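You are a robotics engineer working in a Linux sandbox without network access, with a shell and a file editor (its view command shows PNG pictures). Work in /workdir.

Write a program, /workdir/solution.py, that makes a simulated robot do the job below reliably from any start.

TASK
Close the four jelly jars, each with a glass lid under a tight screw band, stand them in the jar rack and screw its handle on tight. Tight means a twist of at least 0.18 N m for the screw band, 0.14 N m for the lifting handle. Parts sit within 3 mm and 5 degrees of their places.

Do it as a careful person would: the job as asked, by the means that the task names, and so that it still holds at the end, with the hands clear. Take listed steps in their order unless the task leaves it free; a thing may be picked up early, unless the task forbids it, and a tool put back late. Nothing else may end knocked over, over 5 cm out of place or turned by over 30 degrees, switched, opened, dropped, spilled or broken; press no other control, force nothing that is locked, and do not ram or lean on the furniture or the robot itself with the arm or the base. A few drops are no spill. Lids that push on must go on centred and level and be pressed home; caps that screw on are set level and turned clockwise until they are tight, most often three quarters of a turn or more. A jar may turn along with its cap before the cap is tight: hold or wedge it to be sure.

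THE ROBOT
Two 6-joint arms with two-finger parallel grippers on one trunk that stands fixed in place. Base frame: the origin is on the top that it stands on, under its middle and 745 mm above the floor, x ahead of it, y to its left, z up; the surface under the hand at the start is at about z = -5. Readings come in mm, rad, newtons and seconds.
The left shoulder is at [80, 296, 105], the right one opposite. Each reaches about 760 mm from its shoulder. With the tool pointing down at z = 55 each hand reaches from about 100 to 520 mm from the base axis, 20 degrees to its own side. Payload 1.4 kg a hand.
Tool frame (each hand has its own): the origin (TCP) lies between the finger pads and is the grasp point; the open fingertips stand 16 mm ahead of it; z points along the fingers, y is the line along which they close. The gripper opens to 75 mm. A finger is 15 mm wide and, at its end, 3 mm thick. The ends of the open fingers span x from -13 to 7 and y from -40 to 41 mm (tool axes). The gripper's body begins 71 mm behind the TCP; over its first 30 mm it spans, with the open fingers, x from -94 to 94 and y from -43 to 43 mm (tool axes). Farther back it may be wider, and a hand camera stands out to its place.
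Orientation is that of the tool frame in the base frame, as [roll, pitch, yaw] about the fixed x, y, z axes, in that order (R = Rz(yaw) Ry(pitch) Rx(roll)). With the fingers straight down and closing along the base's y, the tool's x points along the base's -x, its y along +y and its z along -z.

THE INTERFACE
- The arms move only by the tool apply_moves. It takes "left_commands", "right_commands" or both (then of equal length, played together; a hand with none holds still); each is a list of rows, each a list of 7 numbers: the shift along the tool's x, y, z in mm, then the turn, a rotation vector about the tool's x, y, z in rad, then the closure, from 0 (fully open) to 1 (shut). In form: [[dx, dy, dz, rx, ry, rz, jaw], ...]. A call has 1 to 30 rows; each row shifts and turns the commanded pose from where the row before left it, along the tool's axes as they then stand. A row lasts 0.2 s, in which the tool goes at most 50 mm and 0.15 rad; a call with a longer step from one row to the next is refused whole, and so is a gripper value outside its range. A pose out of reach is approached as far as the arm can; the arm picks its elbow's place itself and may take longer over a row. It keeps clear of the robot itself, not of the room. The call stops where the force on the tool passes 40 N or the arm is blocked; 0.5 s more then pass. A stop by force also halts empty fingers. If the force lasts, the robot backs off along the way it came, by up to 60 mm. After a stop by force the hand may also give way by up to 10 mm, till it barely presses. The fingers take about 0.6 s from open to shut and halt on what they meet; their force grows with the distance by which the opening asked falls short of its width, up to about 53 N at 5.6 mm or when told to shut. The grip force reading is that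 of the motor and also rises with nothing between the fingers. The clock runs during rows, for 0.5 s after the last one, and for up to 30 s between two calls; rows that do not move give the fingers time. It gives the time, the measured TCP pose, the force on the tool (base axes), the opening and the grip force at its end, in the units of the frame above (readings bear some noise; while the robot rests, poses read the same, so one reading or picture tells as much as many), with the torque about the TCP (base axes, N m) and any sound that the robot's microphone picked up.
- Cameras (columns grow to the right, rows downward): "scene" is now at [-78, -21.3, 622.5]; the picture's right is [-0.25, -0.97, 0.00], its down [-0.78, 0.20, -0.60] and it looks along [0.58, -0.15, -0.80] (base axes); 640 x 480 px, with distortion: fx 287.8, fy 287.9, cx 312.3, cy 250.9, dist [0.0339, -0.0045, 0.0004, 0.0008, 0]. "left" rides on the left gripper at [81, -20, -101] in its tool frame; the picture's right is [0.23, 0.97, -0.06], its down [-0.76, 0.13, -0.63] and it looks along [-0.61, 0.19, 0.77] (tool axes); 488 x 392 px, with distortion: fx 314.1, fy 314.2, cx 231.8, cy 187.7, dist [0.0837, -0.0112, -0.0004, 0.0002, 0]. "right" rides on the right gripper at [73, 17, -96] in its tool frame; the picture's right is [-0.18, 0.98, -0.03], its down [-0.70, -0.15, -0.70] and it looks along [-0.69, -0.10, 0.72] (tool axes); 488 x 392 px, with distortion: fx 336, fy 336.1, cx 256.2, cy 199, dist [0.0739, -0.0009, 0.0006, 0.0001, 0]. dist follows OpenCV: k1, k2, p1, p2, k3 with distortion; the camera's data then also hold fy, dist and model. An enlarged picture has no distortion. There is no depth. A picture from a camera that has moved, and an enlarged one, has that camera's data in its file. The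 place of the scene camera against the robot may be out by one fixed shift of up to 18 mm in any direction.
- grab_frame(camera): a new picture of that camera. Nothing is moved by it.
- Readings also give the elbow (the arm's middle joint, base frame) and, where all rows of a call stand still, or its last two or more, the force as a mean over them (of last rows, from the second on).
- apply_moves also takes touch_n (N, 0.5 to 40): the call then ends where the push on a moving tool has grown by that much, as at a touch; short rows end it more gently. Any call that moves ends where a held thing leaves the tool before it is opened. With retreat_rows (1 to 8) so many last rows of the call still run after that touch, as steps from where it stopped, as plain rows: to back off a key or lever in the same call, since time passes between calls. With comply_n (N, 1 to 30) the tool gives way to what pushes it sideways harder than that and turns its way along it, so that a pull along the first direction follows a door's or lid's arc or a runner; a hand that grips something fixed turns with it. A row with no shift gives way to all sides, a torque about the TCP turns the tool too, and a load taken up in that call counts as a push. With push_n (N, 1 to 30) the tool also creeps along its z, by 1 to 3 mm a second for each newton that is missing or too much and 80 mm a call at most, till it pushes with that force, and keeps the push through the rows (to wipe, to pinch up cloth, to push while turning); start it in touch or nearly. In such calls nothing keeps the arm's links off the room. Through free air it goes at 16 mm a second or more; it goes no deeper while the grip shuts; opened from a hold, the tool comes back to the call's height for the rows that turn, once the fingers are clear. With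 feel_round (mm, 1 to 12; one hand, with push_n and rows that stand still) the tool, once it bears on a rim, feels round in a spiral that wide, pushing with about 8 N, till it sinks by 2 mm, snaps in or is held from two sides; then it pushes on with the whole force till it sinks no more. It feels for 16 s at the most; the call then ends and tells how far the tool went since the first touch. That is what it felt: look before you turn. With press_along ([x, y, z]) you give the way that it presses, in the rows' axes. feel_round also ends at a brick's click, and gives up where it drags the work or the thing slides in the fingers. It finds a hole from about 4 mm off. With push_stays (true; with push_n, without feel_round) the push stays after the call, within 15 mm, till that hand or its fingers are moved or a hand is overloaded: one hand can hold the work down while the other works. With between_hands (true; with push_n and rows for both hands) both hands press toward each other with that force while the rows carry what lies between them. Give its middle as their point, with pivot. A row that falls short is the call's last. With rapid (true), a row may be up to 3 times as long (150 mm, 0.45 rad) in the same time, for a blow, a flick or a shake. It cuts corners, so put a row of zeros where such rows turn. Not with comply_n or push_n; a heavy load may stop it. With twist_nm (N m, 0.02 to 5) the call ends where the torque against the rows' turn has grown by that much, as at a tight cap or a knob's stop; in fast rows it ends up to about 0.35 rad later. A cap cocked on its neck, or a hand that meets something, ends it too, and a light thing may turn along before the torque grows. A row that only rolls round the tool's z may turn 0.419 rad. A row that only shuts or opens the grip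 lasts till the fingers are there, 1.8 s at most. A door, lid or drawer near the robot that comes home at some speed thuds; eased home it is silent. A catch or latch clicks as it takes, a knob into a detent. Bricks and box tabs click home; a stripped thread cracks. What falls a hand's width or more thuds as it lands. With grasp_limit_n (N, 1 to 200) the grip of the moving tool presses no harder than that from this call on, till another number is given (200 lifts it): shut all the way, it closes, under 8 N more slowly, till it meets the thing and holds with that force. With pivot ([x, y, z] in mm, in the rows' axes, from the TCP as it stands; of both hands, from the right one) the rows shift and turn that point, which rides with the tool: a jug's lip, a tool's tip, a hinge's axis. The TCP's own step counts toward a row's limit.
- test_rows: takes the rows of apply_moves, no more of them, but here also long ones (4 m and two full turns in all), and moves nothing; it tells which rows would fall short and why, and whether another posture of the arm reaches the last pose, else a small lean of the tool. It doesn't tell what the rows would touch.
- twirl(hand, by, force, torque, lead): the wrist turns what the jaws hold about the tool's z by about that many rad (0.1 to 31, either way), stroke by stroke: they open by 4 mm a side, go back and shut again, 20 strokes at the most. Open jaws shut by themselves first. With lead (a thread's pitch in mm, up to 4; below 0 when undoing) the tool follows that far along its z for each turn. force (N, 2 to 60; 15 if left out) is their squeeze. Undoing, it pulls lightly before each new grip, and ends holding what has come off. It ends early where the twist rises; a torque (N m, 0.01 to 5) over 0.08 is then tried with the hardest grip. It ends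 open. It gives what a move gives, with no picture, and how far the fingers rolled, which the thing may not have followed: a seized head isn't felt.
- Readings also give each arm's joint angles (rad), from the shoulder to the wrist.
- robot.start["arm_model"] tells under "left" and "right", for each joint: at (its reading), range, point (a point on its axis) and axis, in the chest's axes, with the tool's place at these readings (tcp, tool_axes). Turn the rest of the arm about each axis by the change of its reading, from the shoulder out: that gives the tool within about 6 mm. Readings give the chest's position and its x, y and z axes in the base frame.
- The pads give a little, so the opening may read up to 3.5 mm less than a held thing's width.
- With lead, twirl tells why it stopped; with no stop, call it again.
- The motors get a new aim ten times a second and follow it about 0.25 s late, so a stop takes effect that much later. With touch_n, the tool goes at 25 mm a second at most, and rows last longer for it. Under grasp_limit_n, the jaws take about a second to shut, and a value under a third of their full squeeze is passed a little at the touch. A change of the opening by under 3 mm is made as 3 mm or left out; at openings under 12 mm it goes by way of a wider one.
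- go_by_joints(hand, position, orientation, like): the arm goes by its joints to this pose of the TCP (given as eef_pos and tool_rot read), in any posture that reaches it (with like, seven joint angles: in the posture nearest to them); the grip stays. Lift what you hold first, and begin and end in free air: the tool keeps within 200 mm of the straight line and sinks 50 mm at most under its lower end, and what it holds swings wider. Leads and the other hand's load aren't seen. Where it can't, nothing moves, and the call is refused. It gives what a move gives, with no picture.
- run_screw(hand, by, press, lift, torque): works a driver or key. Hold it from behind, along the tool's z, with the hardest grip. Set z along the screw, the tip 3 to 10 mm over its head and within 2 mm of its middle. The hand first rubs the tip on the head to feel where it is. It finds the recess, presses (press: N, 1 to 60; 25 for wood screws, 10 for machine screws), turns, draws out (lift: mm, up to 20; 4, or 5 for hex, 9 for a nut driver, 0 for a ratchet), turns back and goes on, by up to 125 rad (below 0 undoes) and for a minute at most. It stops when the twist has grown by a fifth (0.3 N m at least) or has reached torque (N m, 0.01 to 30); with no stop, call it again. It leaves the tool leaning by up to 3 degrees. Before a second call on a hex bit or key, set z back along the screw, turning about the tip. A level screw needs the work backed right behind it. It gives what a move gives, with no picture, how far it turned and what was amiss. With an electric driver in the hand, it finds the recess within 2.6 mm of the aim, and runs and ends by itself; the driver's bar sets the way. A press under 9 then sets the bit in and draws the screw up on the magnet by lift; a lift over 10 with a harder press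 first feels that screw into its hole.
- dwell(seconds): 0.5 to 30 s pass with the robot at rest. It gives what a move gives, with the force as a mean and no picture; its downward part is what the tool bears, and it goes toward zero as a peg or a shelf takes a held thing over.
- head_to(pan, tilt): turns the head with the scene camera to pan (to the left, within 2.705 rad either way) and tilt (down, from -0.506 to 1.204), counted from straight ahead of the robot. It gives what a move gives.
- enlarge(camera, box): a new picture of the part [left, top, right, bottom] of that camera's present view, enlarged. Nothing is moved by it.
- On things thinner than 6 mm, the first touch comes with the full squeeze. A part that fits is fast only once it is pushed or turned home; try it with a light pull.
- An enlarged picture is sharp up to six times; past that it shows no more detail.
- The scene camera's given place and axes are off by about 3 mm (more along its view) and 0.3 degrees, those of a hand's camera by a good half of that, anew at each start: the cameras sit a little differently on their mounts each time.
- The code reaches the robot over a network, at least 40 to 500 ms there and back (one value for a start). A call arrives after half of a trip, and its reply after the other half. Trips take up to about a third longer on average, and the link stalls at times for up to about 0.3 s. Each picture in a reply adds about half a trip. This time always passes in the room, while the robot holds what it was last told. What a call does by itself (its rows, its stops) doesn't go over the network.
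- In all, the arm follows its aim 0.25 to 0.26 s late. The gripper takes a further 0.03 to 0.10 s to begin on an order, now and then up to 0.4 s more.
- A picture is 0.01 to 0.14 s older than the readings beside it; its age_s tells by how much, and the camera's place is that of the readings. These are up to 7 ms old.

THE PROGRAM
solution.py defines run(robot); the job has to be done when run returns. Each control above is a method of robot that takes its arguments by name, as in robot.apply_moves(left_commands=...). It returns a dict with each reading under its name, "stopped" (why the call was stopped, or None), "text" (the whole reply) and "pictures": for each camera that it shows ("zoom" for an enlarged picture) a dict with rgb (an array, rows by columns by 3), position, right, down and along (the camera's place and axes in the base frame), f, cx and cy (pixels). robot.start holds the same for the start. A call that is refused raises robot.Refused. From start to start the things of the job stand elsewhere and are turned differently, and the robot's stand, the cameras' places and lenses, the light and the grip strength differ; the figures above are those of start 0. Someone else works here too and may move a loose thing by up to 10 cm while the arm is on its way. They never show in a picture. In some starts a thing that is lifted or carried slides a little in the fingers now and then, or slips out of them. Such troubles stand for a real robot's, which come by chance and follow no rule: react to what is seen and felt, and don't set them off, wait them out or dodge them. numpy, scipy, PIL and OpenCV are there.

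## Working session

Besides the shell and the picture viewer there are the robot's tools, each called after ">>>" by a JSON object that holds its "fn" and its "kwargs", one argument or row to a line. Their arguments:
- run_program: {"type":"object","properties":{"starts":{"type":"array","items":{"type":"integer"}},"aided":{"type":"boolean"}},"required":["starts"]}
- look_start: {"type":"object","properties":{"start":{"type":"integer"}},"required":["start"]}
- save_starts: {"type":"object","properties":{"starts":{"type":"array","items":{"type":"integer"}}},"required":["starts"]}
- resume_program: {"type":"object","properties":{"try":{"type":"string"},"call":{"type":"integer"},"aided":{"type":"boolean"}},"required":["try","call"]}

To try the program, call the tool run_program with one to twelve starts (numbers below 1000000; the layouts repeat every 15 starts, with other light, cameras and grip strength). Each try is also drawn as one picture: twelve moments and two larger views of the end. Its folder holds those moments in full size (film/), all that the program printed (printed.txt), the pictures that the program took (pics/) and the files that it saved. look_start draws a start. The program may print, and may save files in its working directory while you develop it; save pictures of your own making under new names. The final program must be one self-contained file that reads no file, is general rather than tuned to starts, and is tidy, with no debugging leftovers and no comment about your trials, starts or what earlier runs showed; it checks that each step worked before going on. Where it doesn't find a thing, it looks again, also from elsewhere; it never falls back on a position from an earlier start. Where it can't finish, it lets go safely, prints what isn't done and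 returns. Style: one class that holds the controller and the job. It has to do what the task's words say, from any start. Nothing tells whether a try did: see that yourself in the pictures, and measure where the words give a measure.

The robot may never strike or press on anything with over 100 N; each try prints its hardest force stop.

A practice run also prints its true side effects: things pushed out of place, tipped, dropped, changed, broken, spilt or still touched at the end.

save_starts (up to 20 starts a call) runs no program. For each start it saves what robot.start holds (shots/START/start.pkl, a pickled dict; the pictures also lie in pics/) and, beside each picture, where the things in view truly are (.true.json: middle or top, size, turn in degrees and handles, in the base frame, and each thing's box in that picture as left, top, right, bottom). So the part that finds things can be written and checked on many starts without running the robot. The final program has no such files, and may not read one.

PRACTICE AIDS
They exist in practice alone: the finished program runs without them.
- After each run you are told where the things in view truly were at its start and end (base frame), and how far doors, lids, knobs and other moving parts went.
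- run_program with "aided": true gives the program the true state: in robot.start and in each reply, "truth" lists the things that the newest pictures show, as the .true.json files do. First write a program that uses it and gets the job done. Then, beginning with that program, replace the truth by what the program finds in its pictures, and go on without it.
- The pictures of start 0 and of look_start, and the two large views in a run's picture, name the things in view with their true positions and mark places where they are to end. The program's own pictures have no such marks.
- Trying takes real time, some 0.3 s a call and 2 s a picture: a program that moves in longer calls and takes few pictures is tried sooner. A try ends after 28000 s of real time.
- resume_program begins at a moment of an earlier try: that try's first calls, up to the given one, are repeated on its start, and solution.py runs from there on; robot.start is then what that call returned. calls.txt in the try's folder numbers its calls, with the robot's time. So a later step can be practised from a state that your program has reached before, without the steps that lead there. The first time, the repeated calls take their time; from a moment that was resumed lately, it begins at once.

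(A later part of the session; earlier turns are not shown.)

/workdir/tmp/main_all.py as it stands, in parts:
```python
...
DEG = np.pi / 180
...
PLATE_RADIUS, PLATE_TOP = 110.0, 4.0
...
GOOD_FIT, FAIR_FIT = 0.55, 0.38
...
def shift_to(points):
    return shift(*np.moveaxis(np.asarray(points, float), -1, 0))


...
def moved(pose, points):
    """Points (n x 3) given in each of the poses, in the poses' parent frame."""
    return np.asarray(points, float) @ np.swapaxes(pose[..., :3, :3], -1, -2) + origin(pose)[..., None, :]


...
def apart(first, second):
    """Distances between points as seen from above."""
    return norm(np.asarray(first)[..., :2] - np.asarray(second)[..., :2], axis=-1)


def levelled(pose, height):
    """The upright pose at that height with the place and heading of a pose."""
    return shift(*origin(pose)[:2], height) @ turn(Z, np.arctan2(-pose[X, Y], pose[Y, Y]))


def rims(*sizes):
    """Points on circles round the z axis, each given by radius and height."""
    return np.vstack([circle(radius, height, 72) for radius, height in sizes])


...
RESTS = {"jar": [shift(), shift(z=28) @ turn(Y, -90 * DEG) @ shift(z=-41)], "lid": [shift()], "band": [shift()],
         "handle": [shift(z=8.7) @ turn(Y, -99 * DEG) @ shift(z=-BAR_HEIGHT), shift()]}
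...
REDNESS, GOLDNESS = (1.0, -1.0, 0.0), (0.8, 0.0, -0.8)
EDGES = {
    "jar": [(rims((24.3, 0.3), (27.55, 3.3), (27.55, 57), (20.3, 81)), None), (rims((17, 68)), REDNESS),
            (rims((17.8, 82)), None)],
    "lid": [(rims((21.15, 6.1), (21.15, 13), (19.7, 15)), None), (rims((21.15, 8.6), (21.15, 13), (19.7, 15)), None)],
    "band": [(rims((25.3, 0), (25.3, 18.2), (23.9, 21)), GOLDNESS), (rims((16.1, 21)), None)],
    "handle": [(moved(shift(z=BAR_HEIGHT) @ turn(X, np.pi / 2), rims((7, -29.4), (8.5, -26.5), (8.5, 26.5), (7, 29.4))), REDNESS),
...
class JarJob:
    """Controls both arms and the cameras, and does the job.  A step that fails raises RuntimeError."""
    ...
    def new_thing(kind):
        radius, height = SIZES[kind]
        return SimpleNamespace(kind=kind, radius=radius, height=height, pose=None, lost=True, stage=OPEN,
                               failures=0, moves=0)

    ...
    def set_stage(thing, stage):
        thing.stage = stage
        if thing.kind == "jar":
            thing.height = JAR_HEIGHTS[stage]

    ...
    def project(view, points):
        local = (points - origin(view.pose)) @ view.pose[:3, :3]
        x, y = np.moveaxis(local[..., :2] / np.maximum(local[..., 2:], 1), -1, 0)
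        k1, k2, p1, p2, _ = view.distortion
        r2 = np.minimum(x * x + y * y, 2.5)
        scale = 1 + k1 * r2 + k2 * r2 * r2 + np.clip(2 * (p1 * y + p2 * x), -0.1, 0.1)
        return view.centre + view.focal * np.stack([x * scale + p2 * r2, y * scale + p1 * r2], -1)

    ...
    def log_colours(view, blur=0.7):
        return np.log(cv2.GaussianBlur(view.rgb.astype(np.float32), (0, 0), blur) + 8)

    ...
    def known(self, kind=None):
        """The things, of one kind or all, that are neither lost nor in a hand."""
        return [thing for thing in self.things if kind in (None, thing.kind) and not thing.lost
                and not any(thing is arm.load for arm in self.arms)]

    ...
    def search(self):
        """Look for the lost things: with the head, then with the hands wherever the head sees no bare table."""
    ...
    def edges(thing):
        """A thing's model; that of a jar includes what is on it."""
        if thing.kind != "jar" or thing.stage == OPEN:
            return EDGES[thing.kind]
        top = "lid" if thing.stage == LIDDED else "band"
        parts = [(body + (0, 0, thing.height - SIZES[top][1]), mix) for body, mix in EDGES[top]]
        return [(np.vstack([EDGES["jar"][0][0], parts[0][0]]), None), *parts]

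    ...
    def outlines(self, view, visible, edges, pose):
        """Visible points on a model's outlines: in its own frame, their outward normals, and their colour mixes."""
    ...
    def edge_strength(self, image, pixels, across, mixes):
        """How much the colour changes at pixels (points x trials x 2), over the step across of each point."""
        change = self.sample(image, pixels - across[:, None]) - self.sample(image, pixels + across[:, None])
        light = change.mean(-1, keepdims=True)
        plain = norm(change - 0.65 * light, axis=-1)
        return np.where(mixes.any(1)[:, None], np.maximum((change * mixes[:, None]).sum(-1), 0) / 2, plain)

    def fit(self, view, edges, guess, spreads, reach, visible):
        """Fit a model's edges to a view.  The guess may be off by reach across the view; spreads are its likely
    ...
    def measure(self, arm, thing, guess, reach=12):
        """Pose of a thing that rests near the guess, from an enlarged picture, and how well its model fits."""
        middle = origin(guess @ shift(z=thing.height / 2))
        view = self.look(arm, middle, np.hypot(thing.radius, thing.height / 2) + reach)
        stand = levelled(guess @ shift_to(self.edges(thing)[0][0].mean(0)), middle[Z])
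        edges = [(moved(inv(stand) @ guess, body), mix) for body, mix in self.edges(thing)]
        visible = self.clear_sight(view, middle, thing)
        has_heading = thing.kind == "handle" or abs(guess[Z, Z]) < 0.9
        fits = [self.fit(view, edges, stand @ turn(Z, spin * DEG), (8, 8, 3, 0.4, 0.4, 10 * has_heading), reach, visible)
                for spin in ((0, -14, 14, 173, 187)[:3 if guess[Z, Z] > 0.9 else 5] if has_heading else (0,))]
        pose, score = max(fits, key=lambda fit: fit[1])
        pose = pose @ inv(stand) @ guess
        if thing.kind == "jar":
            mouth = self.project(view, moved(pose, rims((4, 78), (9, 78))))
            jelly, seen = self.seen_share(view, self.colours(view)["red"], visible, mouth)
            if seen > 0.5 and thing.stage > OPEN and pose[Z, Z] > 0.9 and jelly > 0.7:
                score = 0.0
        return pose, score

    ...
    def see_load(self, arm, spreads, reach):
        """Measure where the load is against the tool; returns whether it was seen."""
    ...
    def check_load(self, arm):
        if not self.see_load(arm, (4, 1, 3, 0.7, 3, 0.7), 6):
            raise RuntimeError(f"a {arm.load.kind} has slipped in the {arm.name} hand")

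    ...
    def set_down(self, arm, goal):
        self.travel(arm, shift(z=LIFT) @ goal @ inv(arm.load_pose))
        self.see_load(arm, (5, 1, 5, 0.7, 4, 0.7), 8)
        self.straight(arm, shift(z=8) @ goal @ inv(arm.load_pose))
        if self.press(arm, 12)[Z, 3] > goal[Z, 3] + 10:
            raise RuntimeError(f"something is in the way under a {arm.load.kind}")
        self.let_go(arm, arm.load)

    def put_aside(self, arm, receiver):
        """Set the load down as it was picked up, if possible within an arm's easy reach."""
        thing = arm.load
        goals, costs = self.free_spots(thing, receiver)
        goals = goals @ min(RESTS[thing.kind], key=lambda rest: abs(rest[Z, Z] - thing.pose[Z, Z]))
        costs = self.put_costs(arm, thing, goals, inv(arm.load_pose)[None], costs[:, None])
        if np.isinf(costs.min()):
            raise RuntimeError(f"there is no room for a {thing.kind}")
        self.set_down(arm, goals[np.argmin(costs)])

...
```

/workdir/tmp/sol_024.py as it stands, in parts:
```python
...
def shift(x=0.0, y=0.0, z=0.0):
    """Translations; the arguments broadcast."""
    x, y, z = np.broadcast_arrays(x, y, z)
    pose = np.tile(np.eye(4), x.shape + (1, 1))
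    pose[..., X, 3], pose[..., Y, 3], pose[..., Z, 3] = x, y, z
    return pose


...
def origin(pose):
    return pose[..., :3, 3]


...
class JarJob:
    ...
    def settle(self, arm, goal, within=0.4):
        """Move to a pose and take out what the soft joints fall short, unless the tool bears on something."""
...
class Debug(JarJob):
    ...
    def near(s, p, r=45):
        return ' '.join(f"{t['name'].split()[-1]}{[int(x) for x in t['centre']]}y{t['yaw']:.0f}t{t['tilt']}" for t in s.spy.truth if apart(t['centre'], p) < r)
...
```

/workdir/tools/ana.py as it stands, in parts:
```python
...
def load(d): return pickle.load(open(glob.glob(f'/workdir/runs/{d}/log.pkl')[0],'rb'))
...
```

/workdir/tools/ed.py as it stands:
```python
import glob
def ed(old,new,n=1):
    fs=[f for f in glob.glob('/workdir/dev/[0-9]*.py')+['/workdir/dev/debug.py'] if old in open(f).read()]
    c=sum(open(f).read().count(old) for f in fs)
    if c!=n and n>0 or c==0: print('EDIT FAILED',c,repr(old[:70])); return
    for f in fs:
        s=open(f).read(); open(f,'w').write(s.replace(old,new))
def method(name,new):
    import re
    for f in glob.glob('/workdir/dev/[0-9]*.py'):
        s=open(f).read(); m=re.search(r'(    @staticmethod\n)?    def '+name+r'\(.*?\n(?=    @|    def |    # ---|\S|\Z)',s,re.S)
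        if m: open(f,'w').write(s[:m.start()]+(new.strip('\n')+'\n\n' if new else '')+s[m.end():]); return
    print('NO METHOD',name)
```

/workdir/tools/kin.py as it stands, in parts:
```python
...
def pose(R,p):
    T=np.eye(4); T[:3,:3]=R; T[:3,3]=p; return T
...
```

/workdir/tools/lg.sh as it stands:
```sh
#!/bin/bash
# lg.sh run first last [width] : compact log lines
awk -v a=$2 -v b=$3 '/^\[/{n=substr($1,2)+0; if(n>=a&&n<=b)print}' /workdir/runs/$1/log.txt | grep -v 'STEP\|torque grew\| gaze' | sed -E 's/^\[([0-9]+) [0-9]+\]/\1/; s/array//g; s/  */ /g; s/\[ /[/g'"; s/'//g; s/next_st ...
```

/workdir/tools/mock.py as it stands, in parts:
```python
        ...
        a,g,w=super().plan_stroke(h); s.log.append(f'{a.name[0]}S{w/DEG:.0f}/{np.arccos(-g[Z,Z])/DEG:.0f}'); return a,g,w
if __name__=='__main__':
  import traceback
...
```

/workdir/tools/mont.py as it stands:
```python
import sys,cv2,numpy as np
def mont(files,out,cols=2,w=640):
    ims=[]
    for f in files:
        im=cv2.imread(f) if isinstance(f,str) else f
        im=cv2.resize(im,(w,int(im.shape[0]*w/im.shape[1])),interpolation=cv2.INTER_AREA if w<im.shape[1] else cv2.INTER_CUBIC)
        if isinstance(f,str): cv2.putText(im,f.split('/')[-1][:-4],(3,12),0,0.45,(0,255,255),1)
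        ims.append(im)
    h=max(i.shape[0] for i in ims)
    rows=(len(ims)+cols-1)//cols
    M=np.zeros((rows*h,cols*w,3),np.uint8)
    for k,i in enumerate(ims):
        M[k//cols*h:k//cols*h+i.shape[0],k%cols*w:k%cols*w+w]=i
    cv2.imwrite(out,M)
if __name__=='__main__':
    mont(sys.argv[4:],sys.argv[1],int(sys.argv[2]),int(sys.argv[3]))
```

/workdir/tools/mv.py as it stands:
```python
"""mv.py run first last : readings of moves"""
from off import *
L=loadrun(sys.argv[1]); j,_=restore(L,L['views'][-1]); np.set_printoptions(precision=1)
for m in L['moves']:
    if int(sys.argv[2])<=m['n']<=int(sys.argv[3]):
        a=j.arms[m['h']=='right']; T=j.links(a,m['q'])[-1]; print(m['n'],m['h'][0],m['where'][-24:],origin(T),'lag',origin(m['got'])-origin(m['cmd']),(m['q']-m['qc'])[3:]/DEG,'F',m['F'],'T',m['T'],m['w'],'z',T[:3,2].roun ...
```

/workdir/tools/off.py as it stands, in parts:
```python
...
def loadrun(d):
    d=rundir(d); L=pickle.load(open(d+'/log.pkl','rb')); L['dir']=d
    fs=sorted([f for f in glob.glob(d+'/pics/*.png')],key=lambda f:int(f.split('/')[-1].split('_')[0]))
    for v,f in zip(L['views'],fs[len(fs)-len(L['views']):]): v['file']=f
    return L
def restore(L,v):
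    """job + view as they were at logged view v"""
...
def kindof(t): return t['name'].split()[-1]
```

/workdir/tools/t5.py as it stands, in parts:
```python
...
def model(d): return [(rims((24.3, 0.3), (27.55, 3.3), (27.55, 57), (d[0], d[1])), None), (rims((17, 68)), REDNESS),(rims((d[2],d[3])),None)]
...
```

```bash
cd /workdir/tools && cp ../tmp/sol_024.py ../solution.py
cat > covers.py <<'E'
from off import *
np.set_printoptions(precision=1)
E={'lid':[],'band':[]}
for d in sys.argv[1:]:
    L=loadrun(d); V=L['views']
    for i,v in enumerate(V):
        if not v['where'].endswith('cover/check_load/see_load') or 'fits' not in v: continue
        st=v['state']; a=[a for a in st['arms'] if a.name==v['name']][0]; k=a.load.kind
        f=v['fits'][-1]; c=origin(f['pose']@a.load_pose@shift(z=a.load.height/2)); u=V[i-2]; J=u['fits'][-1]['pose']
        top=origin(J@shift(z=(76-41) if k=='lid' else 79-45.5))
        T=v['truth']+u['truth']+V[i-1]['truth']; near=lambda k,c:np.array(min([t for t in T if kindof(t)==k],key=lambda t:norm(np.array(t['centre'])-c))['centre'])
        tj=near('jar',origin(J)); e=(top-c)-((tj if k=='lid' else near('lid',top))-near(k,c)); e[Z]=(c[Z]-(near(k,c)[Z]-tj[Z]+41))
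        look=(top-origin(u['pose']))*(1,1,0); look/=norm(look)
        E[k].append((e@look,np.cross(look,e)[Z],e[Z],J[Z,3]-(41 if k=='lid' else 45.5),*e[:2]))
        if norm(e[:2])>1.8 or (d[-2:],v['n']) in (('52',144),('54',382)): print(d[-2:],v['n'],k,np.array(E[k][-1]),'held',origin(a.load_pose))
for k,e in E.items(): print(k,'along,across,load z,jar z,x,y',np.mean(e,0),np.std(e,0))
E
python covers.py 024_start{45,47,48,50,52,53,54,61} 022_start36
```

```text
45 86 lid [-2.9 -0.7 -1.9  2.2  1.3 -2.7] held [ 0.7  0.1 20. ]
45 113 band [ 1.5 -1.  -0.3 -0.9  0.6  1.7] held [ 0.9  0.  19.5]
45 228 lid [-2.3  0.5 -2.4  0.7 -2.3 -0. ] held [-0.6 -0.  19.4]
45 255 band [ 2.6  1.4 -0.9 -3.1  2.1  2. ] held [-0.4  0.1 19.6]
45 350 lid [-3.   2.3 -3.1  0.8 -3.7  0.5] held [-0.1 -0.  19.4]
45 376 band [ 1.3 -2.6 -2.  -1.4  2.1  2. ] held [ 0.2  0.  19.5]
45 468 lid [-2.4 -0.7 -2.8  2.9  0.4  2.5] held [-1.8  0.  18.8]
45 495 band [ 1.1  2.5 -0.2 -0.3  2.2 -1.7] held [ 2.2  0.  21.5]
47 134 band [ 1.8  2.5 -0.9 -1.6  0.8  3. ] held [ 0.3 -0.1 18.5]
47 232 band [ 1.4 -1.9 -0.4 -0.9  1.8  1.5] held [-0.  -0.1 19.4]
48 166 band [ 0.3  2.5 -0.1  0.5 -1.   2.3] held [ 2.3 -0.1 19.3]
48 302 band [ 0.8  1.7 -1.  -1.7  1.8  0.4] held [ 0.2 -0.  18.6]
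48 390 lid [ 3.8 -1.4  0.5 -5.2  1.  -3.9] held [ 0.6 -0.  19.7]
48 555 band [-1.1  2.4  4.1  2.3 -1.2 -2.3] held [-1.5 -0.  19.4]
50 112 lid [-1.9 -0.5 -1.   2.8 -0.3 -2. ] held [-0.4 -0.  20. ]
50 139 band [0.4 3.5 1.  1.8 0.9 3.4] held [ 0.1 -0.  18.9]
50 209 lid [-3.   1.6  0.6  3.7 -3.4  0.4] held [ 0.4  0.1 19.5]
50 254 band [ 4.4  1.3 -0.1 -2.3  2.2 -4. ] held [-0.3 -0.1 20.4]
52 117 lid [-2.4 -0.6 -1.3  1.8  0.6 -2.4] held [ 0.3  0.1 19.9]
52 144 band [ 1.9 -2.3  0.3 -1.   1.9  2.3] held [ 0.9  0.  18.9]
53 87 lid [-2.1 -0.8  0.2  3.1 -2.2 -0.3] held [ 1.2 -0.  20.7]
53 114 band [ 3.1  1.1  0.1 -1.8  1.  -3.2] held [-0.3  0.  20.3]
53 207 lid [-1.8 -0.8 -1.4  0.4 -0.5 -2. ] held [ 1.3 -0.1 19.7]
53 309 lid [-2.  -0.5 -1.6 -0.  -0.2 -2.1] held [ 1.5  0.3 18.9]
53 336 band [ 1.7 -1.2 -0.8 -1.3  1.6  1.3] held [ 2.2 -0.  17.3]
54 235 lid [-2.2  0.8 -1.6  0.6 -2.3  0.1] held [ 0.9 -0.  20. ]
54 262 band [ 1.4  4.4 -0.9 -2.8  0.1  4.7] held [ 2.5  0.  18.3]
54 355 lid [-1.3  1.7 -1.8  0.5  2.1 -0. ] held [-1.   0.1 20. ]
54 382 band [ 2.4  1.4 -0.5 -1.6  2.  -1.9] held [ 0.1 -0.  19.2]
61 111 band [ 1.   1.9  1.1 -0.6 -0.2  2.2] held [ 0.8  0.  18.8]
61 268 band [ 2.7  0.2 -0.3 -1.8  1.9  1.9] held [-0.9  0.  18.4]
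lid along,across,load z,jar z,x,y [-1.5  0.1 -1.2  1.4 -0.6 -0.6] [1.4 0.9 1.  1.8 1.5 1.5]
band along,across,load z,jar z,x,y [ 1.3  0.8 -0.1 -1.   1.1  0.7] [1.2 1.9 1.2 1.3 1.  2.2]
```

```bash
cd /workdir/tools && cat > covers2.py <<'E'
from off import *
np.set_printoptions(precision=2)
def cases():
    if os.path.exists('/workdir/tmp/covers.pkl'): return pickle.load(open('/workdir/tmp/covers.pkl','rb'))
    C=[]
    for d in ['024_start%d'%k for k in (45,47,48,50,52,53,54,61)]+['022_start36']:
        L=loadrun(d); V=L['views']
        for i,v in enumerate(V):
            if not v['where'].endswith('cover/check_load/see_load') or 'fits' not in v: continue
            a=[a for a in v['state']['arms'] if a.name==v['name']][0]; k=a.load.kind
            f=v['fits'][-1]; c=origin(f['pose']@a.load_pose@shift(z=a.load.height/2)); u=V[i-2]; J=u['fits'][-1]['pose']
            T=v['truth']+u['truth']+V[i-1]['truth']; near=lambda k,c:min([t for t in T if kindof(t)==k],key=lambda t:norm(np.array(t['centre'])-c))
            t=near('jar' if k=='lid' else 'lid',origin(J))
            if t['tilt']>3: continue
            j,w=restore(L,u); C.append((d[-2:]+':%d'%u['n'],k,vars(j),w,u['fits'][-1],c+np.array(t['centre'])-near(k,c)['centre']))
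    pickle.dump(C,open('/workdir/tmp/covers.pkl','wb')); return C
def test(spreads,show=False,reach=12):
    E={'lid':[],'band':[]}
    for name,k,jv,w,f,true in cases():
        j=JarJob.__new__(JarJob); vars(j).update(jv); t=j.new_thing('jar'); j.set_stage(t,int(k=='band'))
        g=shift(*origin(f['guess'])[:2],t.height/2); vis=np.unpackbits(f['visible'])[:w.visible.size].reshape(w.visible.shape).astype(np.float32)
        p,sc=j.fit(w,[(b-(0,0,t.height/2),m) for b,m in j.edges(t)],g,spreads,reach,vis); top=origin(p@shift(z=80-t.height/2))
        e=top-true; look=(top-origin(w.pose))*(1,1,0); look/=norm(look); E[k].append((e@look,np.cross(look,e)[Z],top[Z]-80,sc))
        if show and norm(e[:2])>2.2: print(name,k,np.array(E[k][-1]))
    print(spreads,*[f'{k} {np.mean(e,0)} {np.std(e,0)}' for k,e in E.items()])
if __name__=='__main__':
    for s in ((8,8,3,.4,.4,0),(8,8,.3,.4,.4,0),(8,8,.3,.1,.1,0)): test(s)
    test((8,8,0,0,0,0),True)
E
time python covers2.py
```

```text
(8, 8, 3, 0.4, 0.4, 0) lid [-1.81  0.24  1.74  0.76] [0.8  0.88 1.32 0.04] band [ 0.89  0.47 -0.65  0.88] [0.69 1.53 1.04 0.04]
(8, 8, 0.3, 0.4, 0.4, 0) lid [-0.98  0.31  0.35  0.69] [1.12 0.86 0.27 0.07] band [ 0.67  0.49 -0.35  0.87] [0.72 1.54 0.54 0.04]
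(8, 8, 0.3, 0.1, 0.1, 0) lid [-0.72  0.26  0.24  0.66] [1.11 1.03 0.25 0.06] band [ 0.56  0.44 -0.25  0.81] [0.63 1.52 0.49 0.06]
45:348 lid [-2.38  2.51  0.    0.72]
45:493 band [0.61 2.19 0.   0.78]
47:132 band [0.74 2.26 0.   0.74]
48:553 band [0.44 2.48 0.   0.66]
52:142 band [ 0.79 -2.29  0.    0.82]
53:307 lid [-2.63 -0.78  0.    0.6 ]
54:116 lid [-2.44  0.49  0.    0.68]
54:233 lid [-1.87  1.21  0.    0.62]
(8, 8, 0, 0, 0, 0) lid [-0.58  0.32  0.    0.63] [1.18 1.02 0.   0.06] band [0.37 0.46 0.   0.77] [0.82 1.56 0.   0.05]
real	0m17.765s
user	0m17.418s
sys	0m0.681s
```

```bash
cd /workdir/tools && sed -i 's|E\[k\].append((e@look,np.cross(look,e)\[Z\],top\[Z\]-80,sc))|tl=j.tool(w.arm); E[k].append((e@look,np.cross(look,e)[Z],top[Z]-80,sc,e[:2]@tl[:2,X],e[:2]@tl[:2,Y],e[X],e[Y],e[Z]))|; s|print(spreads,\*\(.*\))$|print(spreads,*\1,sep="\\n")|' covers2.py && python - <<'E'
from covers2 import *
test((8,8,.3,.1,.1,0))
E
sed -n 1,40p dims.py
```

```text
(8, 8, 0.3, 0.1, 0.1, 0)
lid [-0.72  0.26  0.24  0.66  0.02  0.37 -0.37 -0.33 40.49] [1.11 1.03 0.25 0.06 0.85 1.41 1.23 1.05 0.9 ]
band [ 0.56  0.44 -0.25  0.81 -1.44  0.13  0.75  0.51 -3.98] [0.63 1.52 0.49 0.06 0.63 0.84 1.05 1.14 1.12]
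from closeups import *
def response(c,ed,p):
    if not hasattr(c,'im'): c.im=c.j.log_colours(c.w,.9)
    pts,n,m=c.j.outlines(c.w,c.vis,ed,p)
    if not len(pts): return 0
    s=c.j.edge_strength(c.im,c.j.project(c.w,moved(p,pts))[:,None],n,m)
    return (s/(s+.1)).mean()
def refine(C,model,d,steps,start,spreads,rounds=3):
    d=np.array(d,float)
    for it in range(rounds):
        E=[]
        for c in C:
            c.p,c.s=c.j.fit(c.w,model(d),start(c),np.array(spreads),3,c.vis)
            E.append([*(origin(c.p)-origin(start(c))),c.s])
        E=np.array(E); print(np.median(E,0),E.std(0),d,flush=True)
        if it==rounds-1: break
        for k,st in enumerate(steps):
            if not st: continue
            o=np.arange(-4,5)*st/(1+it/2); r=[np.mean([response(c,model(d+np.eye(len(d))[k]*x),c.p) for c in C]) for x in o]
            d[k]+=o[np.argmax(r)]
    return d,E
```

```bash
cd /workdir/tools && cat > locs.py <<'E'
from off import *
np.set_printoptions(precision=2)
def cases():
    if os.path.exists('/workdir/tmp/locs.pkl'): return pickle.load(open('/workdir/tmp/locs.pkl','rb'))
    C={}
    for d in ['024_start%d'%k for k in (45,47,48,50,52,53,54,61)]+['022_start36']:
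        L=loadrun(d)
        for v in L['views']:
            if not v['where'].endswith('locate/measure') or 'fits' not in v: continue
            f=v['fits'][-1]; h=round(float(np.ptp(np.vstack([b for b,_ in f['edges']])[:,Z])))
            if h not in (15,21,82,91,100,94) or any(t['tilt']>2 and apart(t['centre'],origin(f['pose']))<40 for t in v['truth']): continue
            j,w=restore(L,v); w.arm=None; w.visible=None
            C.setdefault(h,[]).append((d[-2:]+':%d'%v['n'],w,f))
    pickle.dump(C,open('/workdir/tmp/locs.pkl','wb')); return C
J=JarJob.__new__(JarJob)
def vis(w,f): return np.unpackbits(f['visible'])[:w.rgb[...,0].size].reshape(w.rgb.shape[:2]).astype(np.float32)
def response(w,v,ed,p):
    if not hasattr(w,'im'): w.im=J.log_colours(w,.9)
    pts,n,m=J.outlines(w,v,ed,p)
    if not len(pts): return 0
    s=J.edge_strength(w.im,J.project(w,moved(p,pts))[:,None],n,m); return (s/(s+.1)).mean()
def tune(C,model,d,steps,rounds=4):
    d=np.array(d,float); V=[vis(w,f) for _,w,f in C]
    for it in range(rounds):
        P=[J.fit(w,model(d),shift(*origin(f['pose'])[:2]),np.array((8,8,.15,.3,.3,0)),4,v) for (_,w,f),v in zip(C,V)]
        print(d,'z',np.mean([p[Z,3] for p,_ in P]).round(2),'score',np.mean([s for _,s in P]).round(3),flush=True)
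        for k,st in enumerate(steps):
            if not st: continue
            o=np.arange(-4,5)*st/(1+it/2); r=[np.mean([response(w,v,model(d+np.eye(len(d))[k]*x),p) for (_,w,f),v,(p,_) in zip(C,V,P)]) for x in o]
            d[k]+=o[np.argmax(r)]
    P=[J.fit(w,model(d),shift(*origin(f['pose'])[:2]),np.array((8,8,3,.4,.4,0)),4,v) for (_,w,f),v in zip(C,V)]
    z=[p[Z,3] for p,_ in P]; print(d,'free z',np.mean(z).round(2),np.std(z).round(2),'score',np.mean([s for _,s in P]).round(3))
if __name__=='__main__':
    C=cases()
    for h,c in C.items():
        z=[f['pose'][Z,3]-h/2 for _,_,f in c]; print(h,len(c),np.median(z).round(2),np.std(z).round(2),np.mean([f['score'] for _,_,f in c]).round(2))
    tune(C[15],lambda d:[(rims((d[0],d[1]),(d[0],d[2]),(d[3],15)),None),(rims((d[0],d[4]),(d[0],d[2]),(d[3],15)),None)],[21.15,6.1,13,19.7,8.6],[.08,.2,.2,.15,.2],3)
    tune(C[21],lambda d:[(rims((d[0],0),(d[1],d[2]),(d[3],21)),GOLDNESS),(rims((d[4],d[5])),None)],[25.3,25.3,18.2,23.9,16.1,21],[.1,.1,.2,.15,.1,.15],3)
    tune(C[82][::2],lambda d:[(rims((d[0],.3),(d[1],d[2]),(d[3],d[4]),(d[5],81)),None),(rims((d[6],d[7])),REDNESS),(rims((d[8],d[9])),None)],[24.3,27.55,3.3,27.55,57,20.3,17,68,17.8,82],[.2,.12,.3,.12,.5,.15,.1,.25,.1,.2])
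E
time python locs.py
```

```text
82 43 1.66 2.08 0.72
21 22 0.69 1.01 0.96
100 30 -0.44 1.39 0.8
91 24 -1.27 0.82 0.9
94 14 0.55 1.79 0.82Traceback (most recent call last):
  File "/workdir/tools/locs.py", line 37, in <module>
    tune(C[15],lambda d:[(rims((d[0],d[1]),(d[0],d[2]),(d[3],15)),None),(rims((d[0],d[4]),(d[0],d[2]),(d[3],15)),None)],[21.15,6.1,13,19.7,8.6],[.08,.2,.2,.15,.2],3)
         ~^^^^
KeyError: 15

real	0m2.083s
user	0m2.120s
sys	0m0.137s
```

```bash
cd /workdir/tools && rm ../tmp/locs.pkl && sed -i 's|            if h not in (15|            h=15 if h==9 else h\n            if h not in (15|' locs.py && time python locs.py
```

```text
15 29 0.91 1.84 0.96
82 43 1.66 2.08 0.72
21 22 0.69 1.01 0.96
100 30 -0.44 1.39 0.8
91 24 -1.27 0.82 0.9
94 14 0.55 1.79 0.82
[21.15  6.1  13.   19.7   8.6 ] z -0.0 score 0.9
[21.15  6.1  13.   19.7   8.6 ] z -0.0 score 0.9
[21.15  6.1  13.   19.7   8.6 ] z -0.0 score 0.9
[21.15  6.1  13.   19.7   8.6 ] free z 0.7 1.83 score 0.959
[25.3 25.3 18.2 23.9 16.1 21. ] z 0.09 score 0.917
[25.5  25.2  18.6  23.9  16.1  21.15] z 0.01 score 0.924
[25.5  25.2  18.73 23.9  16.1  21.15] z 0.01 score 0.927
[25.5  25.2  18.73 23.9  16.1  21.22] free z 0.03 1.01 score 0.953
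[24.3  27.55  3.3  27.55 57.   20.3  17.   68.   17.8  82.  ] z 0.08 score 0.663
[24.3  27.67  3.6  27.67 57.5  20.15 17.3  68.   18.1  82.  ] z 0.01 score 0.726
[24.17 27.67  3.6  27.67 57.83 20.25 17.37 68.   18.17 82.13] z -0.02 score 0.738
[23.87 27.67  3.75 27.61 58.08 20.25 17.42 67.88 18.17 82.13] z -0.01 score 0.745
[23.87 27.67  3.87 27.61 58.08 20.25 17.5  67.67 18.17 82.13] free z 0.1 1.18 score 0.776
real	0m30.509s
user	0m30.453s
sys	0m0.248s
```

```bash
cd /workdir/tools && ./lg.sh 024_start50 158 194 200; python mv.py 024_start50 181 188 | cut -c1-170; for f in ../runs/024*/log.txt ../runs/022_start36/log.txt; do grep -E " stroke" $f | grep -E "w(4[789]|5[012])\." | awk '{printf "%s%s ", $5, ($6=="True"?"T":"")}'; echo; done
```

```text
160 grasp right F[0.5 2.3 2.3] T[0.01, 0.01, 0.0] w51.1
162 stroke 233 233 False [256.1 -31.4 91.1] F[-0.2 -2.1 0. ] T[-0.03, -0.01, 0.07] w50.8 Tax 0.07
165 grasp right F[-0.7 -0.2 1. ] T[-0.08, -0.02, 0.01] w50.8
168 fit screw_band [277.4 -114.5 159.7] d [7. 0.4 1.9] [-1.5 -0.4 -0.1] 0.87 lid[276, -122, 154]y-47t12 jar[278, -113, 112]y-115t12 band[276, -122, 159]y-45t12
174 grasp left F[-1.3 0.8 0. ] T[-0.11, -0.02, -0.01] w55.4
177 stroke 236 236 False [273.5 -117.6 157.5] F[3.7 -0.4 -0.5] T[-0.22, 0.21, 0.04] w50.4 Tax 0.01
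180 fit regrip_band [275.7 -111.7 149.9] d [1.9 6.9 12.6] [-1.5 -3.4 -0. ] 0.82 lid[274, -120, 141]y-47t14 jar[275, -109, 100]y-116t14 band[274, -120, 144]y78t14
184 grasp right F[1.1 0.9 1.6] T[-0.01, 0.04, -0.03] w50.4
185 stroke 236 41 True [271.2 -110.8 142.2] F[0.4 0. -2.7] T[0.05, -0.02, -0.02] w50.4 Tax -0.02
186 stroke 12 1 True [271.4 -110.5 141.6] F[-0.1 -0.2 -0.1] T[0.07, 0.05, 0.01] w50.4 Tax -0.01
192 fit set_down [231.2 -20.4 95.9] d [2.2 0.6 4.6] [-0.5 -3.1 -0.1] 0.78 lid[232, -31, 91]y-159t4 jar[236, -31, 49]y134t4 band[233, -31, 93]y-74t4
194 press {} [234.3 -20.7 5.8] -> [232.9 -19.9 2. ] F[3.9 1.9 6.6] T[0.08, -0.04, -0.01] w50.4 None
181 r rip_band/settle/straight [ 277.4 -108.9  149.6] lag [2.1 2.3 3.8] [-1.1  0.7  1. ] F [2.0, -0.7, 4.5] T [0.2, 0.05, 0.01] 74.9 z [0.11, 0.25, -0.96]
182 r rip_band/settle/straight [ 276.  -113.4  145.4] lag [ 0.4 -2.1 -0.1] [ 0.2  0.1 -0.2] F [-0.7, -1.3, 2.4] T [0.13, -0.01, -0.06] 74.9 z [0.08, 0.23, -0.97]
183 r rip_band/settle/straight [ 275.9 -111.9  145.1] lag [ 0.4 -0.7 -0.4] [0.2 0.7 0.4] F [0.8, -4.5, 2.2] T [0.34, 0.06, 0.02] 74.9 z [0.08, 0.23, -0.97]
184 r /grasp/grasp/set_fingers [ 274.2 -109.9  143.4] lag [-1.4  1.3 -1.9] [ 0.3 -0.4 -0.1] F [1.1, 0.9, 1.6] T [-0.01, 0.04, -0.03] 50.4 z [0.07, 0.24, -0.97]
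185 r nd/tighten/stroke/stroke [ 271.2 -110.8  142.2] lag [-3.5 -0.  -3.8] [  0.4   0.9 -61.8] F [0.4, 0.0, -2.7] T [0.05, -0.02, -0.02] 50.4 z [0.05, 0.23, -0.97]
186 r nd/tighten/stroke/stroke [ 271.4 -110.5  141.6] lag [ 0.1 -0.5 -1.1] [  0.2   0.2 -10.7] F [-0.1, -0.2, -0.1] T [0.07, 0.05, 0.01] 50.4 z [0.04, 0.23, -0.97]
187 r r/screw_band/set_fingers [ 271.4 -110.6  141.6] lag [ 0.  -0.1  0. ] [ 0. -0. -0.] F [0.1, 0.0, 0.7] T [-0.05, -0.02, 0.04] 50.4 z [0.04, 0.23, -0.97]
188 l r/screw_band/set_fingers [273.5 -95.9  80.8] lag [ -6.4   4.8 -20.1] [ 5.  -1.7 -0.7] F [0.1, 0.5, 0.6] T [-0.01, 0.01, -0.01] 74.9 z [0.16, -0.96, -0.21]
237 246 95T 0T 241 247 81T 0T 239 246 203T 1T 238 245 118T 1T 
245 240 97T 0T 233 241 
233 240 103T 1T 237 234 105T 0T 232 239 97T 0T 234 231 108T 1T 
233 236 41T 1T 235 

236 248 136T 2T 239 239 103T 1T 232 238 107T 1T 234 239 
235 248 97T 5T 231 235 113T 0T 
235 238 106T 0T 238 245 
235 251 70T 230 237 117T 232 238 91T 231 231 164T 
```

```bash
cd /workdir/tools && python - <<'E'
from ed import *
ed('''(rims((24.3, 0.3), (27.55, 3.3), (27.55, 57), (20.3, 81)), None), (rims((17, 68)), REDNESS),
            (rims((17.8, 82)), None)]''','''(rims((23.9, 0.3), (27.65, 3.9), (27.65, 58), (20.25, 81)), None), (rims((17.5, 67.7)), REDNESS),
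            (rims((18.2, 82.1)), None)]''')
ed('(rims((25.3, 0), (25.3, 18.2), (23.9, 21)), GOLDNESS), (rims((16.1, 21)), None)','(rims((25.5, 0), (25.25, 18.7), (23.9, 21)), GOLDNESS), (rims((16.1, 21.2)), None)')
E
cat > lidtilt.py <<'E'
from off import *
np.set_printoptions(precision=1)
R=[]
for d in ['024_start%d'%k for k in (45,47,48,50,52,53,54,61)]+['022_start36']:
    L=loadrun(d)
    for v in L['views']:
        if not v['where'].endswith('cover/locate/measure') or 'fits' not in v: continue
        f=v['fits'][-1]; h=round(float(np.ptp(np.vstack([b for b,_ in f['edges']])[:,Z])))
        if h!=91: continue
        j,w=restore(L,v); t=max(t['tilt'] for t in v['truth'] if apart(t['centre'],origin(f['pose']))<30 and kindof(t)=='lid')
        vis=np.unpackbits(f['visible'])[:w.visible.size].reshape(w.visible.shape).astype(np.float32)
        g=f['pose']@shift(z=91-45.5); p,s=j.fit(w,[(b-(0,0,15),m) for b,m in EDGES['lid']],g,(2,2,2,8,8,0),2,vis); D=inv(g)@p
        R.append((t,bool(w.arm.load),round(np.arccos(p[Z,Z])/DEG),round(f['score'],2),round(s,2),round(D[Z,3],1)))
for c in (0,1):
  for ld in (False,True): print('cocked' if c else 'flat',ld,*[f'{r[2]}/{r[3]}' for r in R if (r[0]>3)==c and r[1]==ld])
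E
python lidtilt.py
```

```text
flat False 0/0.95 5/0.9 1/0.89 1/0.9 1/0.88 0/0.91 1/0.9 1/0.85 1/0.91 1/0.93 0/0.91 1/0.93 0/0.91
flat True 1/0.91 1/0.89 1/0.93 1/0.91 0/0.89 1/0.93 5/0.88 1/0.92 4/0.88 2/0.87 0/0.93
cocked False 7/0.65 7/0.73 6/0.83
cocked True 2/0.82 12/0.6 9/0.62 10/0.61
```

```bash
cd /workdir/runs && grep -l "grasp" */log.txt | wc -l; grep -h -c " grasp" */log.txt | paste -sd+ | bc; grep "SETBACK.*left the tool" */log.txt | cut -c1-250; grep -iE "thud" */log.txt | cut -c1-160 | head; grep -hE "fit (cover|set_down|rack_jar|mount_handle) " 02[24]*/log.txt | python3 -c "
import sys,re
for l in sys.stdin:
    m=re.search(r'd \[(.*?)\] \[(.*?)\] (\S+)',l); d=[float(x) for x in (m[1]+' '+m[2]).split()]
    if max(map(abs,d))>2.6 or float(m[3])<.65: print(re.sub(' +',' ',l)[:150].strip())
"
```

```text
17
024_start45/log.txt:[566 1097] SETBACK the left arm was held up: stopped in row 4 (left hand): the held thing left the tool; the commanded pose is now the measured one ['next_step', 'next_step', 'stand_up', 'relocate', 'pick', 'lift', 'straight', 'fo
[195 329] fit rack_jar [342.9 -24.6 148.2] d [-2.1 -0.2 4.9] [-0.5 3.2 0.2] 0.69 jar[338, -16, 141]y13t1
[216 364] fit rack_jar [ 377.1 -221.4 109.4] d [-1.9 0.4 5.2] [-0.5 2.8 0.1] 0.65 jar[373, -213, 102]y116t3
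[237 403] fit rack_jar [324. -61.2 131.6] d [ 0. -0.4 1.5] [-0. -0.2 -0.1] 0.63 jar[323, -53, 121]y102t1
[258 443] fit rack_jar [ 321.3 -168.9 110.8] d [1.4 3.4 2.2] [-0.7 1.9 0.5] 0.55 jar[316, -162, 101]y34t1
[182 418] fit rack_jar [281.7 158.7 83. ] d [1.5 2.1 6.7] [-0.7 3.5 -0.1] 0.40 jar[283, 172, 74]y178t1
[242 472] fit set_down [235.4 125.2 94.6] d [-3.7 0.1 9.4] [-0.8 0.6 -0. ] 0.88 lid[248, 129, 88]y96t1 jar[248, 129, 46]y-136t1 band[248, 128, 88]y179
[338 656] fit set_down [353.9 152.6 95.3] d [-4.4 0.1 7.4] [-0.7 -0.2 -0. ] 0.89 jar[366, 154, 46]y132t0 lid[367, 155, 88]y-93t0 band[366, 154, 88]y30
[356 687] fit set_down [140.7 611.5 63. ] d [-1.2 0.6 3.6] [ 0.1 3.1 -0.1] 0.72 jar[154, 610, 53]y-104t1
[449 867] fit set_down [140.4 611.7 92.2] d [-2.4 0.2 8. ] [-0.2 1.3 -0. ] 0.89 lid[154, 616, 86]y34t2 jar[154, 614, 43]y-151t2 band[155, 615, 86]y-17
[468 904] fit set_down [256.4 16.8 57.6] d [0.9 1.4 0.6] [ 0.3 -0.4 -0.1] 0.61 jar[264, 20, 47]y66t3
[563 1093] fit set_down [173.1 3.3 92. ] d [-4. -0.8 11.8] [-0.7 -7.7 -0.1] 0.77 lid[187, 4, 82]y-143t1 jar[187, 2, 40]y34t1 band[187, 3, 82]y-10t1
[188 374] fit set_down [ 198.2 -492.3 64.8] d [-2.2 0.6 -6.2] [-0.9 -3. 0.3] 0.35 jar[197, -502, 45]y-29t3
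[330 651] fit set_down [139.9 -80.5 73.1] d [-0.4 0.2 -7.1] [-0.3 -3.7 0. ] 0.39 jar[140, -93, 54]y-50t1
[468 905] fit cover [ 259.5 -473.5 133.5] d [-0.5 0.1 3.4] [ 0.2 -6.2 -0.1] 0.90 lid[260, -485, 120]y102t1
[551 1065] fit set_down [ 197. -497.1 103.1] d [ 5.3 -0.4 -0.8] [-0.2 0.3 -0. ] 0.30 lid[192, -501, 86]y42t2 jar[194, -501, 43]y-86t2 band[194, -502,
[92 161] fit set_down [171.8 576.3 64. ] d [-3.1 -0.1 -1.5] [-1.4 -1.2 1. ] 0.46 jar[175, 586, 44]y-95t2
[206 373] fit cover [280.9 517.5 120. ] d [1. 0.2 0.3] [ 0.2 -3.9 -0. ] 0.81 jar[288, 495, 31]y-114t0 lid[285, 530, 99]y-25t0
[82 151] fit set_down [ 167.9 -589.9 55.9] d [-2.9 -0.6 2.9] [-0.9 2.8 0.4] 0.62 jar[168, -580, 47]y-16t3
[100 184] fit set_down [ 318.6 -319.9 60.8] d [-2.2 -0.8 2. ] [-0.6 2.7 0.3] 0.62 jar[316, -313, 51]y-161t2
[119 215] fit set_down [169. 10.6 61.5] d [ 0.7 -0.7 2.9] [-0.4 -1.7 0. ] 0.70 jar[173, 13, 49]y-111t1
[258 462] fit set_down [ 291.8 -556. 46.5] d [-2.1 -0.5 4.9] [-0.5 4.3 0.5] 0.59 jar[287, -543, 40]y129t1
[353 633] fit set_down [ 377.8 -347.4 98.4] d [4.4 1. 4.1] [ 0.4 0.8 -0. ] 0.30 jar[376, -341, 43]y160t4 lid[377, -345, 86]y-170t4 band[377, -343, 86]
[359 642] fit set_down [ 376. -348.9 98.1] d [3.2 1. 5. ] [-0.9 -1.1 -0. ] 0.28 jar[374, -344, 43]y160t2 lid[374, -346, 86]y-170t2 band[374, -345, 86]
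[606 1085] fit set_down [ 171.4 -592.8 101.2] d [-1.4 -0.1 -0.7] [-0.5 -4. -0.1] 0.84 jar[175, -590, 50]y-48t3 lid[172, -588, 92]y-129t3 band[173, -58
[139 283] fit cover [214.8 36.1 128.3] d [-1.5 0.7 -0.2] [ 0.2 -3.1 -0. ] 0.98 band[218, 29, 118]y-156t3
[192 405] fit set_down [231.2 -20.4 95.9] d [2.2 0.6 4.6] [-0.5 -3.1 -0.1] 0.78 lid[232, -31, 91]y-159t4 jar[236, -31, 49]y134t4 band[233, -31, 93]y-7
[171 341] fit set_down [174.1 94.2 100.2] d [-3.6 -0.3 3.2] [ 0.7 -0.5 -0.1] 0.89 jar[174, 90, 49]y159t1 lid[173, 92, 92]y89t1 band[174, 91, 92]y109t1
[188 371] fit set_down [261.2 372.8 63.8] d [-2. -0.5 3.8] [-0.1 0.7 -0.1] 0.63 jar[260, 371, 51]y48t1
[430 887] fit cover [136.6 -69. 119. ] d [0. 0.8 1.8] [-0.4 -4.1 -0.1] 0.90 lid[138, -71, 100]y-11t2
[215 384] fit set_down [ 262.1 -552.7 51.1] d [-0.5 0.2 1.5] [-0.5 0.6 0.4] 0.56 jar[252, -556, 42]y105t3
[335 605] fit set_down [ 230.4 -413.2 63.6] d [-2.6 0.1 4.3] [-0.1 1.3 0. ] 0.71 jar[220, -418, 57]y-143t2
[182 345] fit set_down [ 290.2 -320.7 63.3] d [-1.1 0.9 3.9] [-0.6 0.9 0.1] 0.68 jar[282, -321, 55]y71t1
[201 382] fit set_down [ 233.1 -438. 50.5] d [-3.1 0.8 7.1] [ 0.8 -2.1 -0.6] 0.63 jar[223, -433, 43]y-11t3
[220 418] fit set_down [ 229.1 -137.9 62.3] d [-0.7 0.2 3.6] [ 0.2 -0.5 -0.1] 0.69 jar[221, -139, 53]y161t1bash: bc: command not found
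```

```bash
cd /workdir/tools && cat > loads.py <<'E'
from off import *
np.set_printoptions(precision=1)
def cases():
    if os.path.exists('/workdir/tmp/loads.pkl'): return pickle.load(open('/workdir/tmp/loads.pkl','rb'))
    C={}
    for d in ['024_start%d'%k for k in (45,47,48,50,52,53,54,61)]+['022_start36']:
        L=loadrun(d); tb=np.median([t['centre'][2] for v in L['views'][:9] for t in v['truth'] if kindof(t)=='jar'])-41
        for v in L['views']:
            if not v['where'].endswith('see_load') or 'regrip' in v['where'] or 'put_aside' in v['where'] or 'screw_band' in v['where']: continue
            j,w=restore(L,v); a=w.arm; tool=w.pose@inv(a.mount); c=origin(tool@a.load_pose@shift(z=a.load.height/2))
            T=[t for t in v['truth'] if kindof(t)==a.load.kind and norm(t['centre']-c)<40]
            if T: C.setdefault(a.load.kind+str(a.load.stage),[]).append((d[-2:]+':%d'%v['n'],w,tool,T[0]['centre'][2]-tb,T[0]['tilt']))
    pickle.dump(C,open('/workdir/tmp/loads.pkl','wb')); return C
J=JarJob.__new__(JarJob)
for k,C in cases().items():
    R=[]
    for name,w,tool,z,t in C:
        a=w.arm; E=[(moved(a.load_pose,b),m) for b,m in J.edges(a.load)]
        F=[(tool,0)]+[J.fit(w,E,tool,s,7,w.visible) for s in ((3,1,.5,.3,.2,.3),(4,1,3,.7,4,.7))]
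        R.append([[(P:=p@a.load_pose@shift(z=a.load.height/2))[Z,3]-z,np.arccos(P[Z,Z])/DEG-t,(inv(tool)@p)[X,3],100*s] for p,s in F])
    R=np.array(R); print(k,len(C),*[f'{R[:,i].mean(0)}±{R[:,i].std(0)}' for i in range(3)],'gain',np.sort(R[:,2,3]-R[:,1,3])[-3:],'min',R[:,1,3].min().round())
E
python loads.py | sed -E 's/ +/ /g'
```

```text
lid0 23 [-0.4 -0.6 -0. 0. ]±[1.2 0.5 0. 0. ] [-0.7 -0.6 -0.5 98.6]±[1. 0.5 0.5 1.1] [-1.2 0.4 -0.6 97. ]±[0.9 1.7 0.6 4.3] gain [0.9 1. 2.8] min 97.0
band0 22 [ 0.3 -0.6 -0. 0. ]±[0.9 0.7 0. 0. ] [-0.2 -0.5 -0.1 92.1]±[1.1 0.7 0.7 8.7] [-0.7 0.6 -0.4 98.4]±[1.2 0.5 0.6 1.8] gain [19.4 21.8 25. ] min 73.0
jar0 15 [ 0.2 -0.7 0. 0. ]±[1.7 0.7 0. 0. ] [-0.8 -0.6 0.3 56.1]±[1.7 0.7 2. 9.5] [-1.8 0.5 -1.4 66.7]±[2.1 1.7 1.1 9.9] gain [23.2 23.9 24.3] min 37.0
handle0 6 [-1.7 -0.1 0. 0. ]±[1.5 0.5 0. 0. ] [-2.1 -0. 0.6 91. ]±[1.1 0.4 0.5 5.1] [-2. 0.6 0.9 90. ]±[1. 0.5 0.4 4.6] gain [-0.8 -0.8 0.8] min 83.0
jar4 8 [ 4.8 -0.5 -0. 0. ]±[0.6 0.5 0. 0. ] [ 4.2 -0.4 -0.6 84.9]±[0.3 0.5 0.7 3.8] [ 4.1 -0.3 -0.6 85.6]±[0.2 0.6 0.7 3.6] gain [1.7 1.7 2.5] min 78.0
jar1 1 [ 3.9 -1.4 0. 0. ]±[0. 0. 0. 0.] [ 4.3 -1.6 -0.8 71.2]±[0. 0. 0. 0.] [ 4.3 -1.6 -0.9 74. ]±[0. 0. 0. 0.] gain [2.9] min 71.0
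```

```bash
cd /workdir/tools && cat > covers3.py <<'E'
from off import *
np.set_printoptions(precision=2)
E={'lid':[],'band':[]}
for d in ['024_start%d'%k for k in (45,47,48,50,52,53,54,61)]+['022_start36']:
    L=loadrun(d); V=L['views']
    for i,v in enumerate(V):
        if not v['where'].endswith('cover/check_load/see_load') or 'fits' not in v: continue
        j,w=restore(L,v); a=w.arm; k=a.load.kind; j.look=lambda *x:w; j.see_load(a); c=origin(j.tool(a)@a.load_pose@shift(z=a.load.height/2)); tl=j.tool(a)
        u=V[i-2]; j,w=restore(L,u); j.look=lambda *x:w; jar=min(j.known('jar'),key=lambda t:apart(origin(t.pose),u['point'])); jar.pose=levelled(jar.pose,0)
        P,sc=j.measure(w.arm,jar,jar.pose); top=origin(P@shift(z=80))
        T=v['truth']+u['truth']+V[i-1]['truth']; near=lambda k,c:min([t for t in T if kindof(t)==k],key=lambda t:norm(np.array(t['centre'])-c))
        t=near('jar' if k=='lid' else 'lid',top)
        if t['tilt']>3: continue
        e=top-c-(np.array(t['centre'])-near(k,c)['centre']); look=(top-origin(w.pose))*(1,1,0); look/=norm(look)
        E[k].append((e@look,e[:2]@tl[:2,X],e[:2]@tl[:2,Y],sc))
for k,e in E.items(): print(k,'along,tx,ty,score',np.mean(e,0),np.std(e,0),np.min(e,0))
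E
python - <<'E'
from ed import *
method('see_load','''    def see_load(self, arm):
        """Measure where the load is against the tool; returns how well its model fits."""
        thing, pose = arm.load, self.tool(arm) @ arm.load_pose
        view = self.look(arm, origin(pose @ shift(z=thing.height / 2)), np.hypot(thing.radius, thing.height / 2) + 8)
        tool = view.pose @ inv(arm.mount)
        edges = [(moved(arm.load_pose, body), mix) for body, mix in self.edges(thing)]
        kept, slid = (self.fit(view, edges, tool, spreads, 8, view.visible)
                      for spreads in ((3, 1, 0.5, 0.3, 0.2, 0.3), (4, 1, 4, 0.7, 5, 0.7)))
        found, score = slid if slid[1] > kept[1] + 0.04 else kept
        if score > FAIR_FIT:
            arm.load_pose = inv(tool) @ found @ arm.load_pose
        return score
''')
ed('''        if not self.see_load(arm, (4, 1, 3, 0.7, 3, 0.7), 6):''','''        if self.see_load(arm) <= FAIR_FIT:''')
ed('''        self.see_load(arm, (5, 1, 5, 0.7, 4, 0.7), 8)''','''        self.see_load(arm)''')
ed('''        pose = pose @ inv(stand) @ guess
''','''        if not (thing.kind == "handle" and self.on_rack(thing)):
            rest = self.rest(thing, guess) @ inv(guess) @ stand
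            ray = origin(pose) - origin(view.pose)
            pose = shift_to(0.7 * (rest[Z, 3] + PLATE_TOP * self.on_rack(thing) - pose[Z, 3]) * ray / ray[Z]) @ pose
        pose = pose @ inv(stand) @ guess
''')
ed('''    @staticmethod
    def on_rack(thing):''','''    @staticmethod
    def rest(thing, pose):
        """The way of resting on the table that is most like a pose."""
        return min(RESTS[thing.kind], key=lambda rest: abs(rest[Z, Z] - pose[Z, Z]))

    @staticmethod
    def on_rack(thing):''')
ed('''goals @ min(RESTS[thing.kind], key=lambda rest: abs(rest[Z, Z] - thing.pose[Z, Z]))''','''goals @ self.rest(thing, thing.pose)''')
E
python covers3.py
```

```text
lid along,tx,ty,score [-0.51 -0.06  0.11  0.8 ] [0.9  0.69 1.12 0.03] [-1.89 -1.46 -1.84  0.74]
band along,tx,ty,score [ 0.56 -1.36  0.09  0.89] [0.83 0.75 0.87 0.04] [-1.07 -2.4  -1.75  0.76]
```

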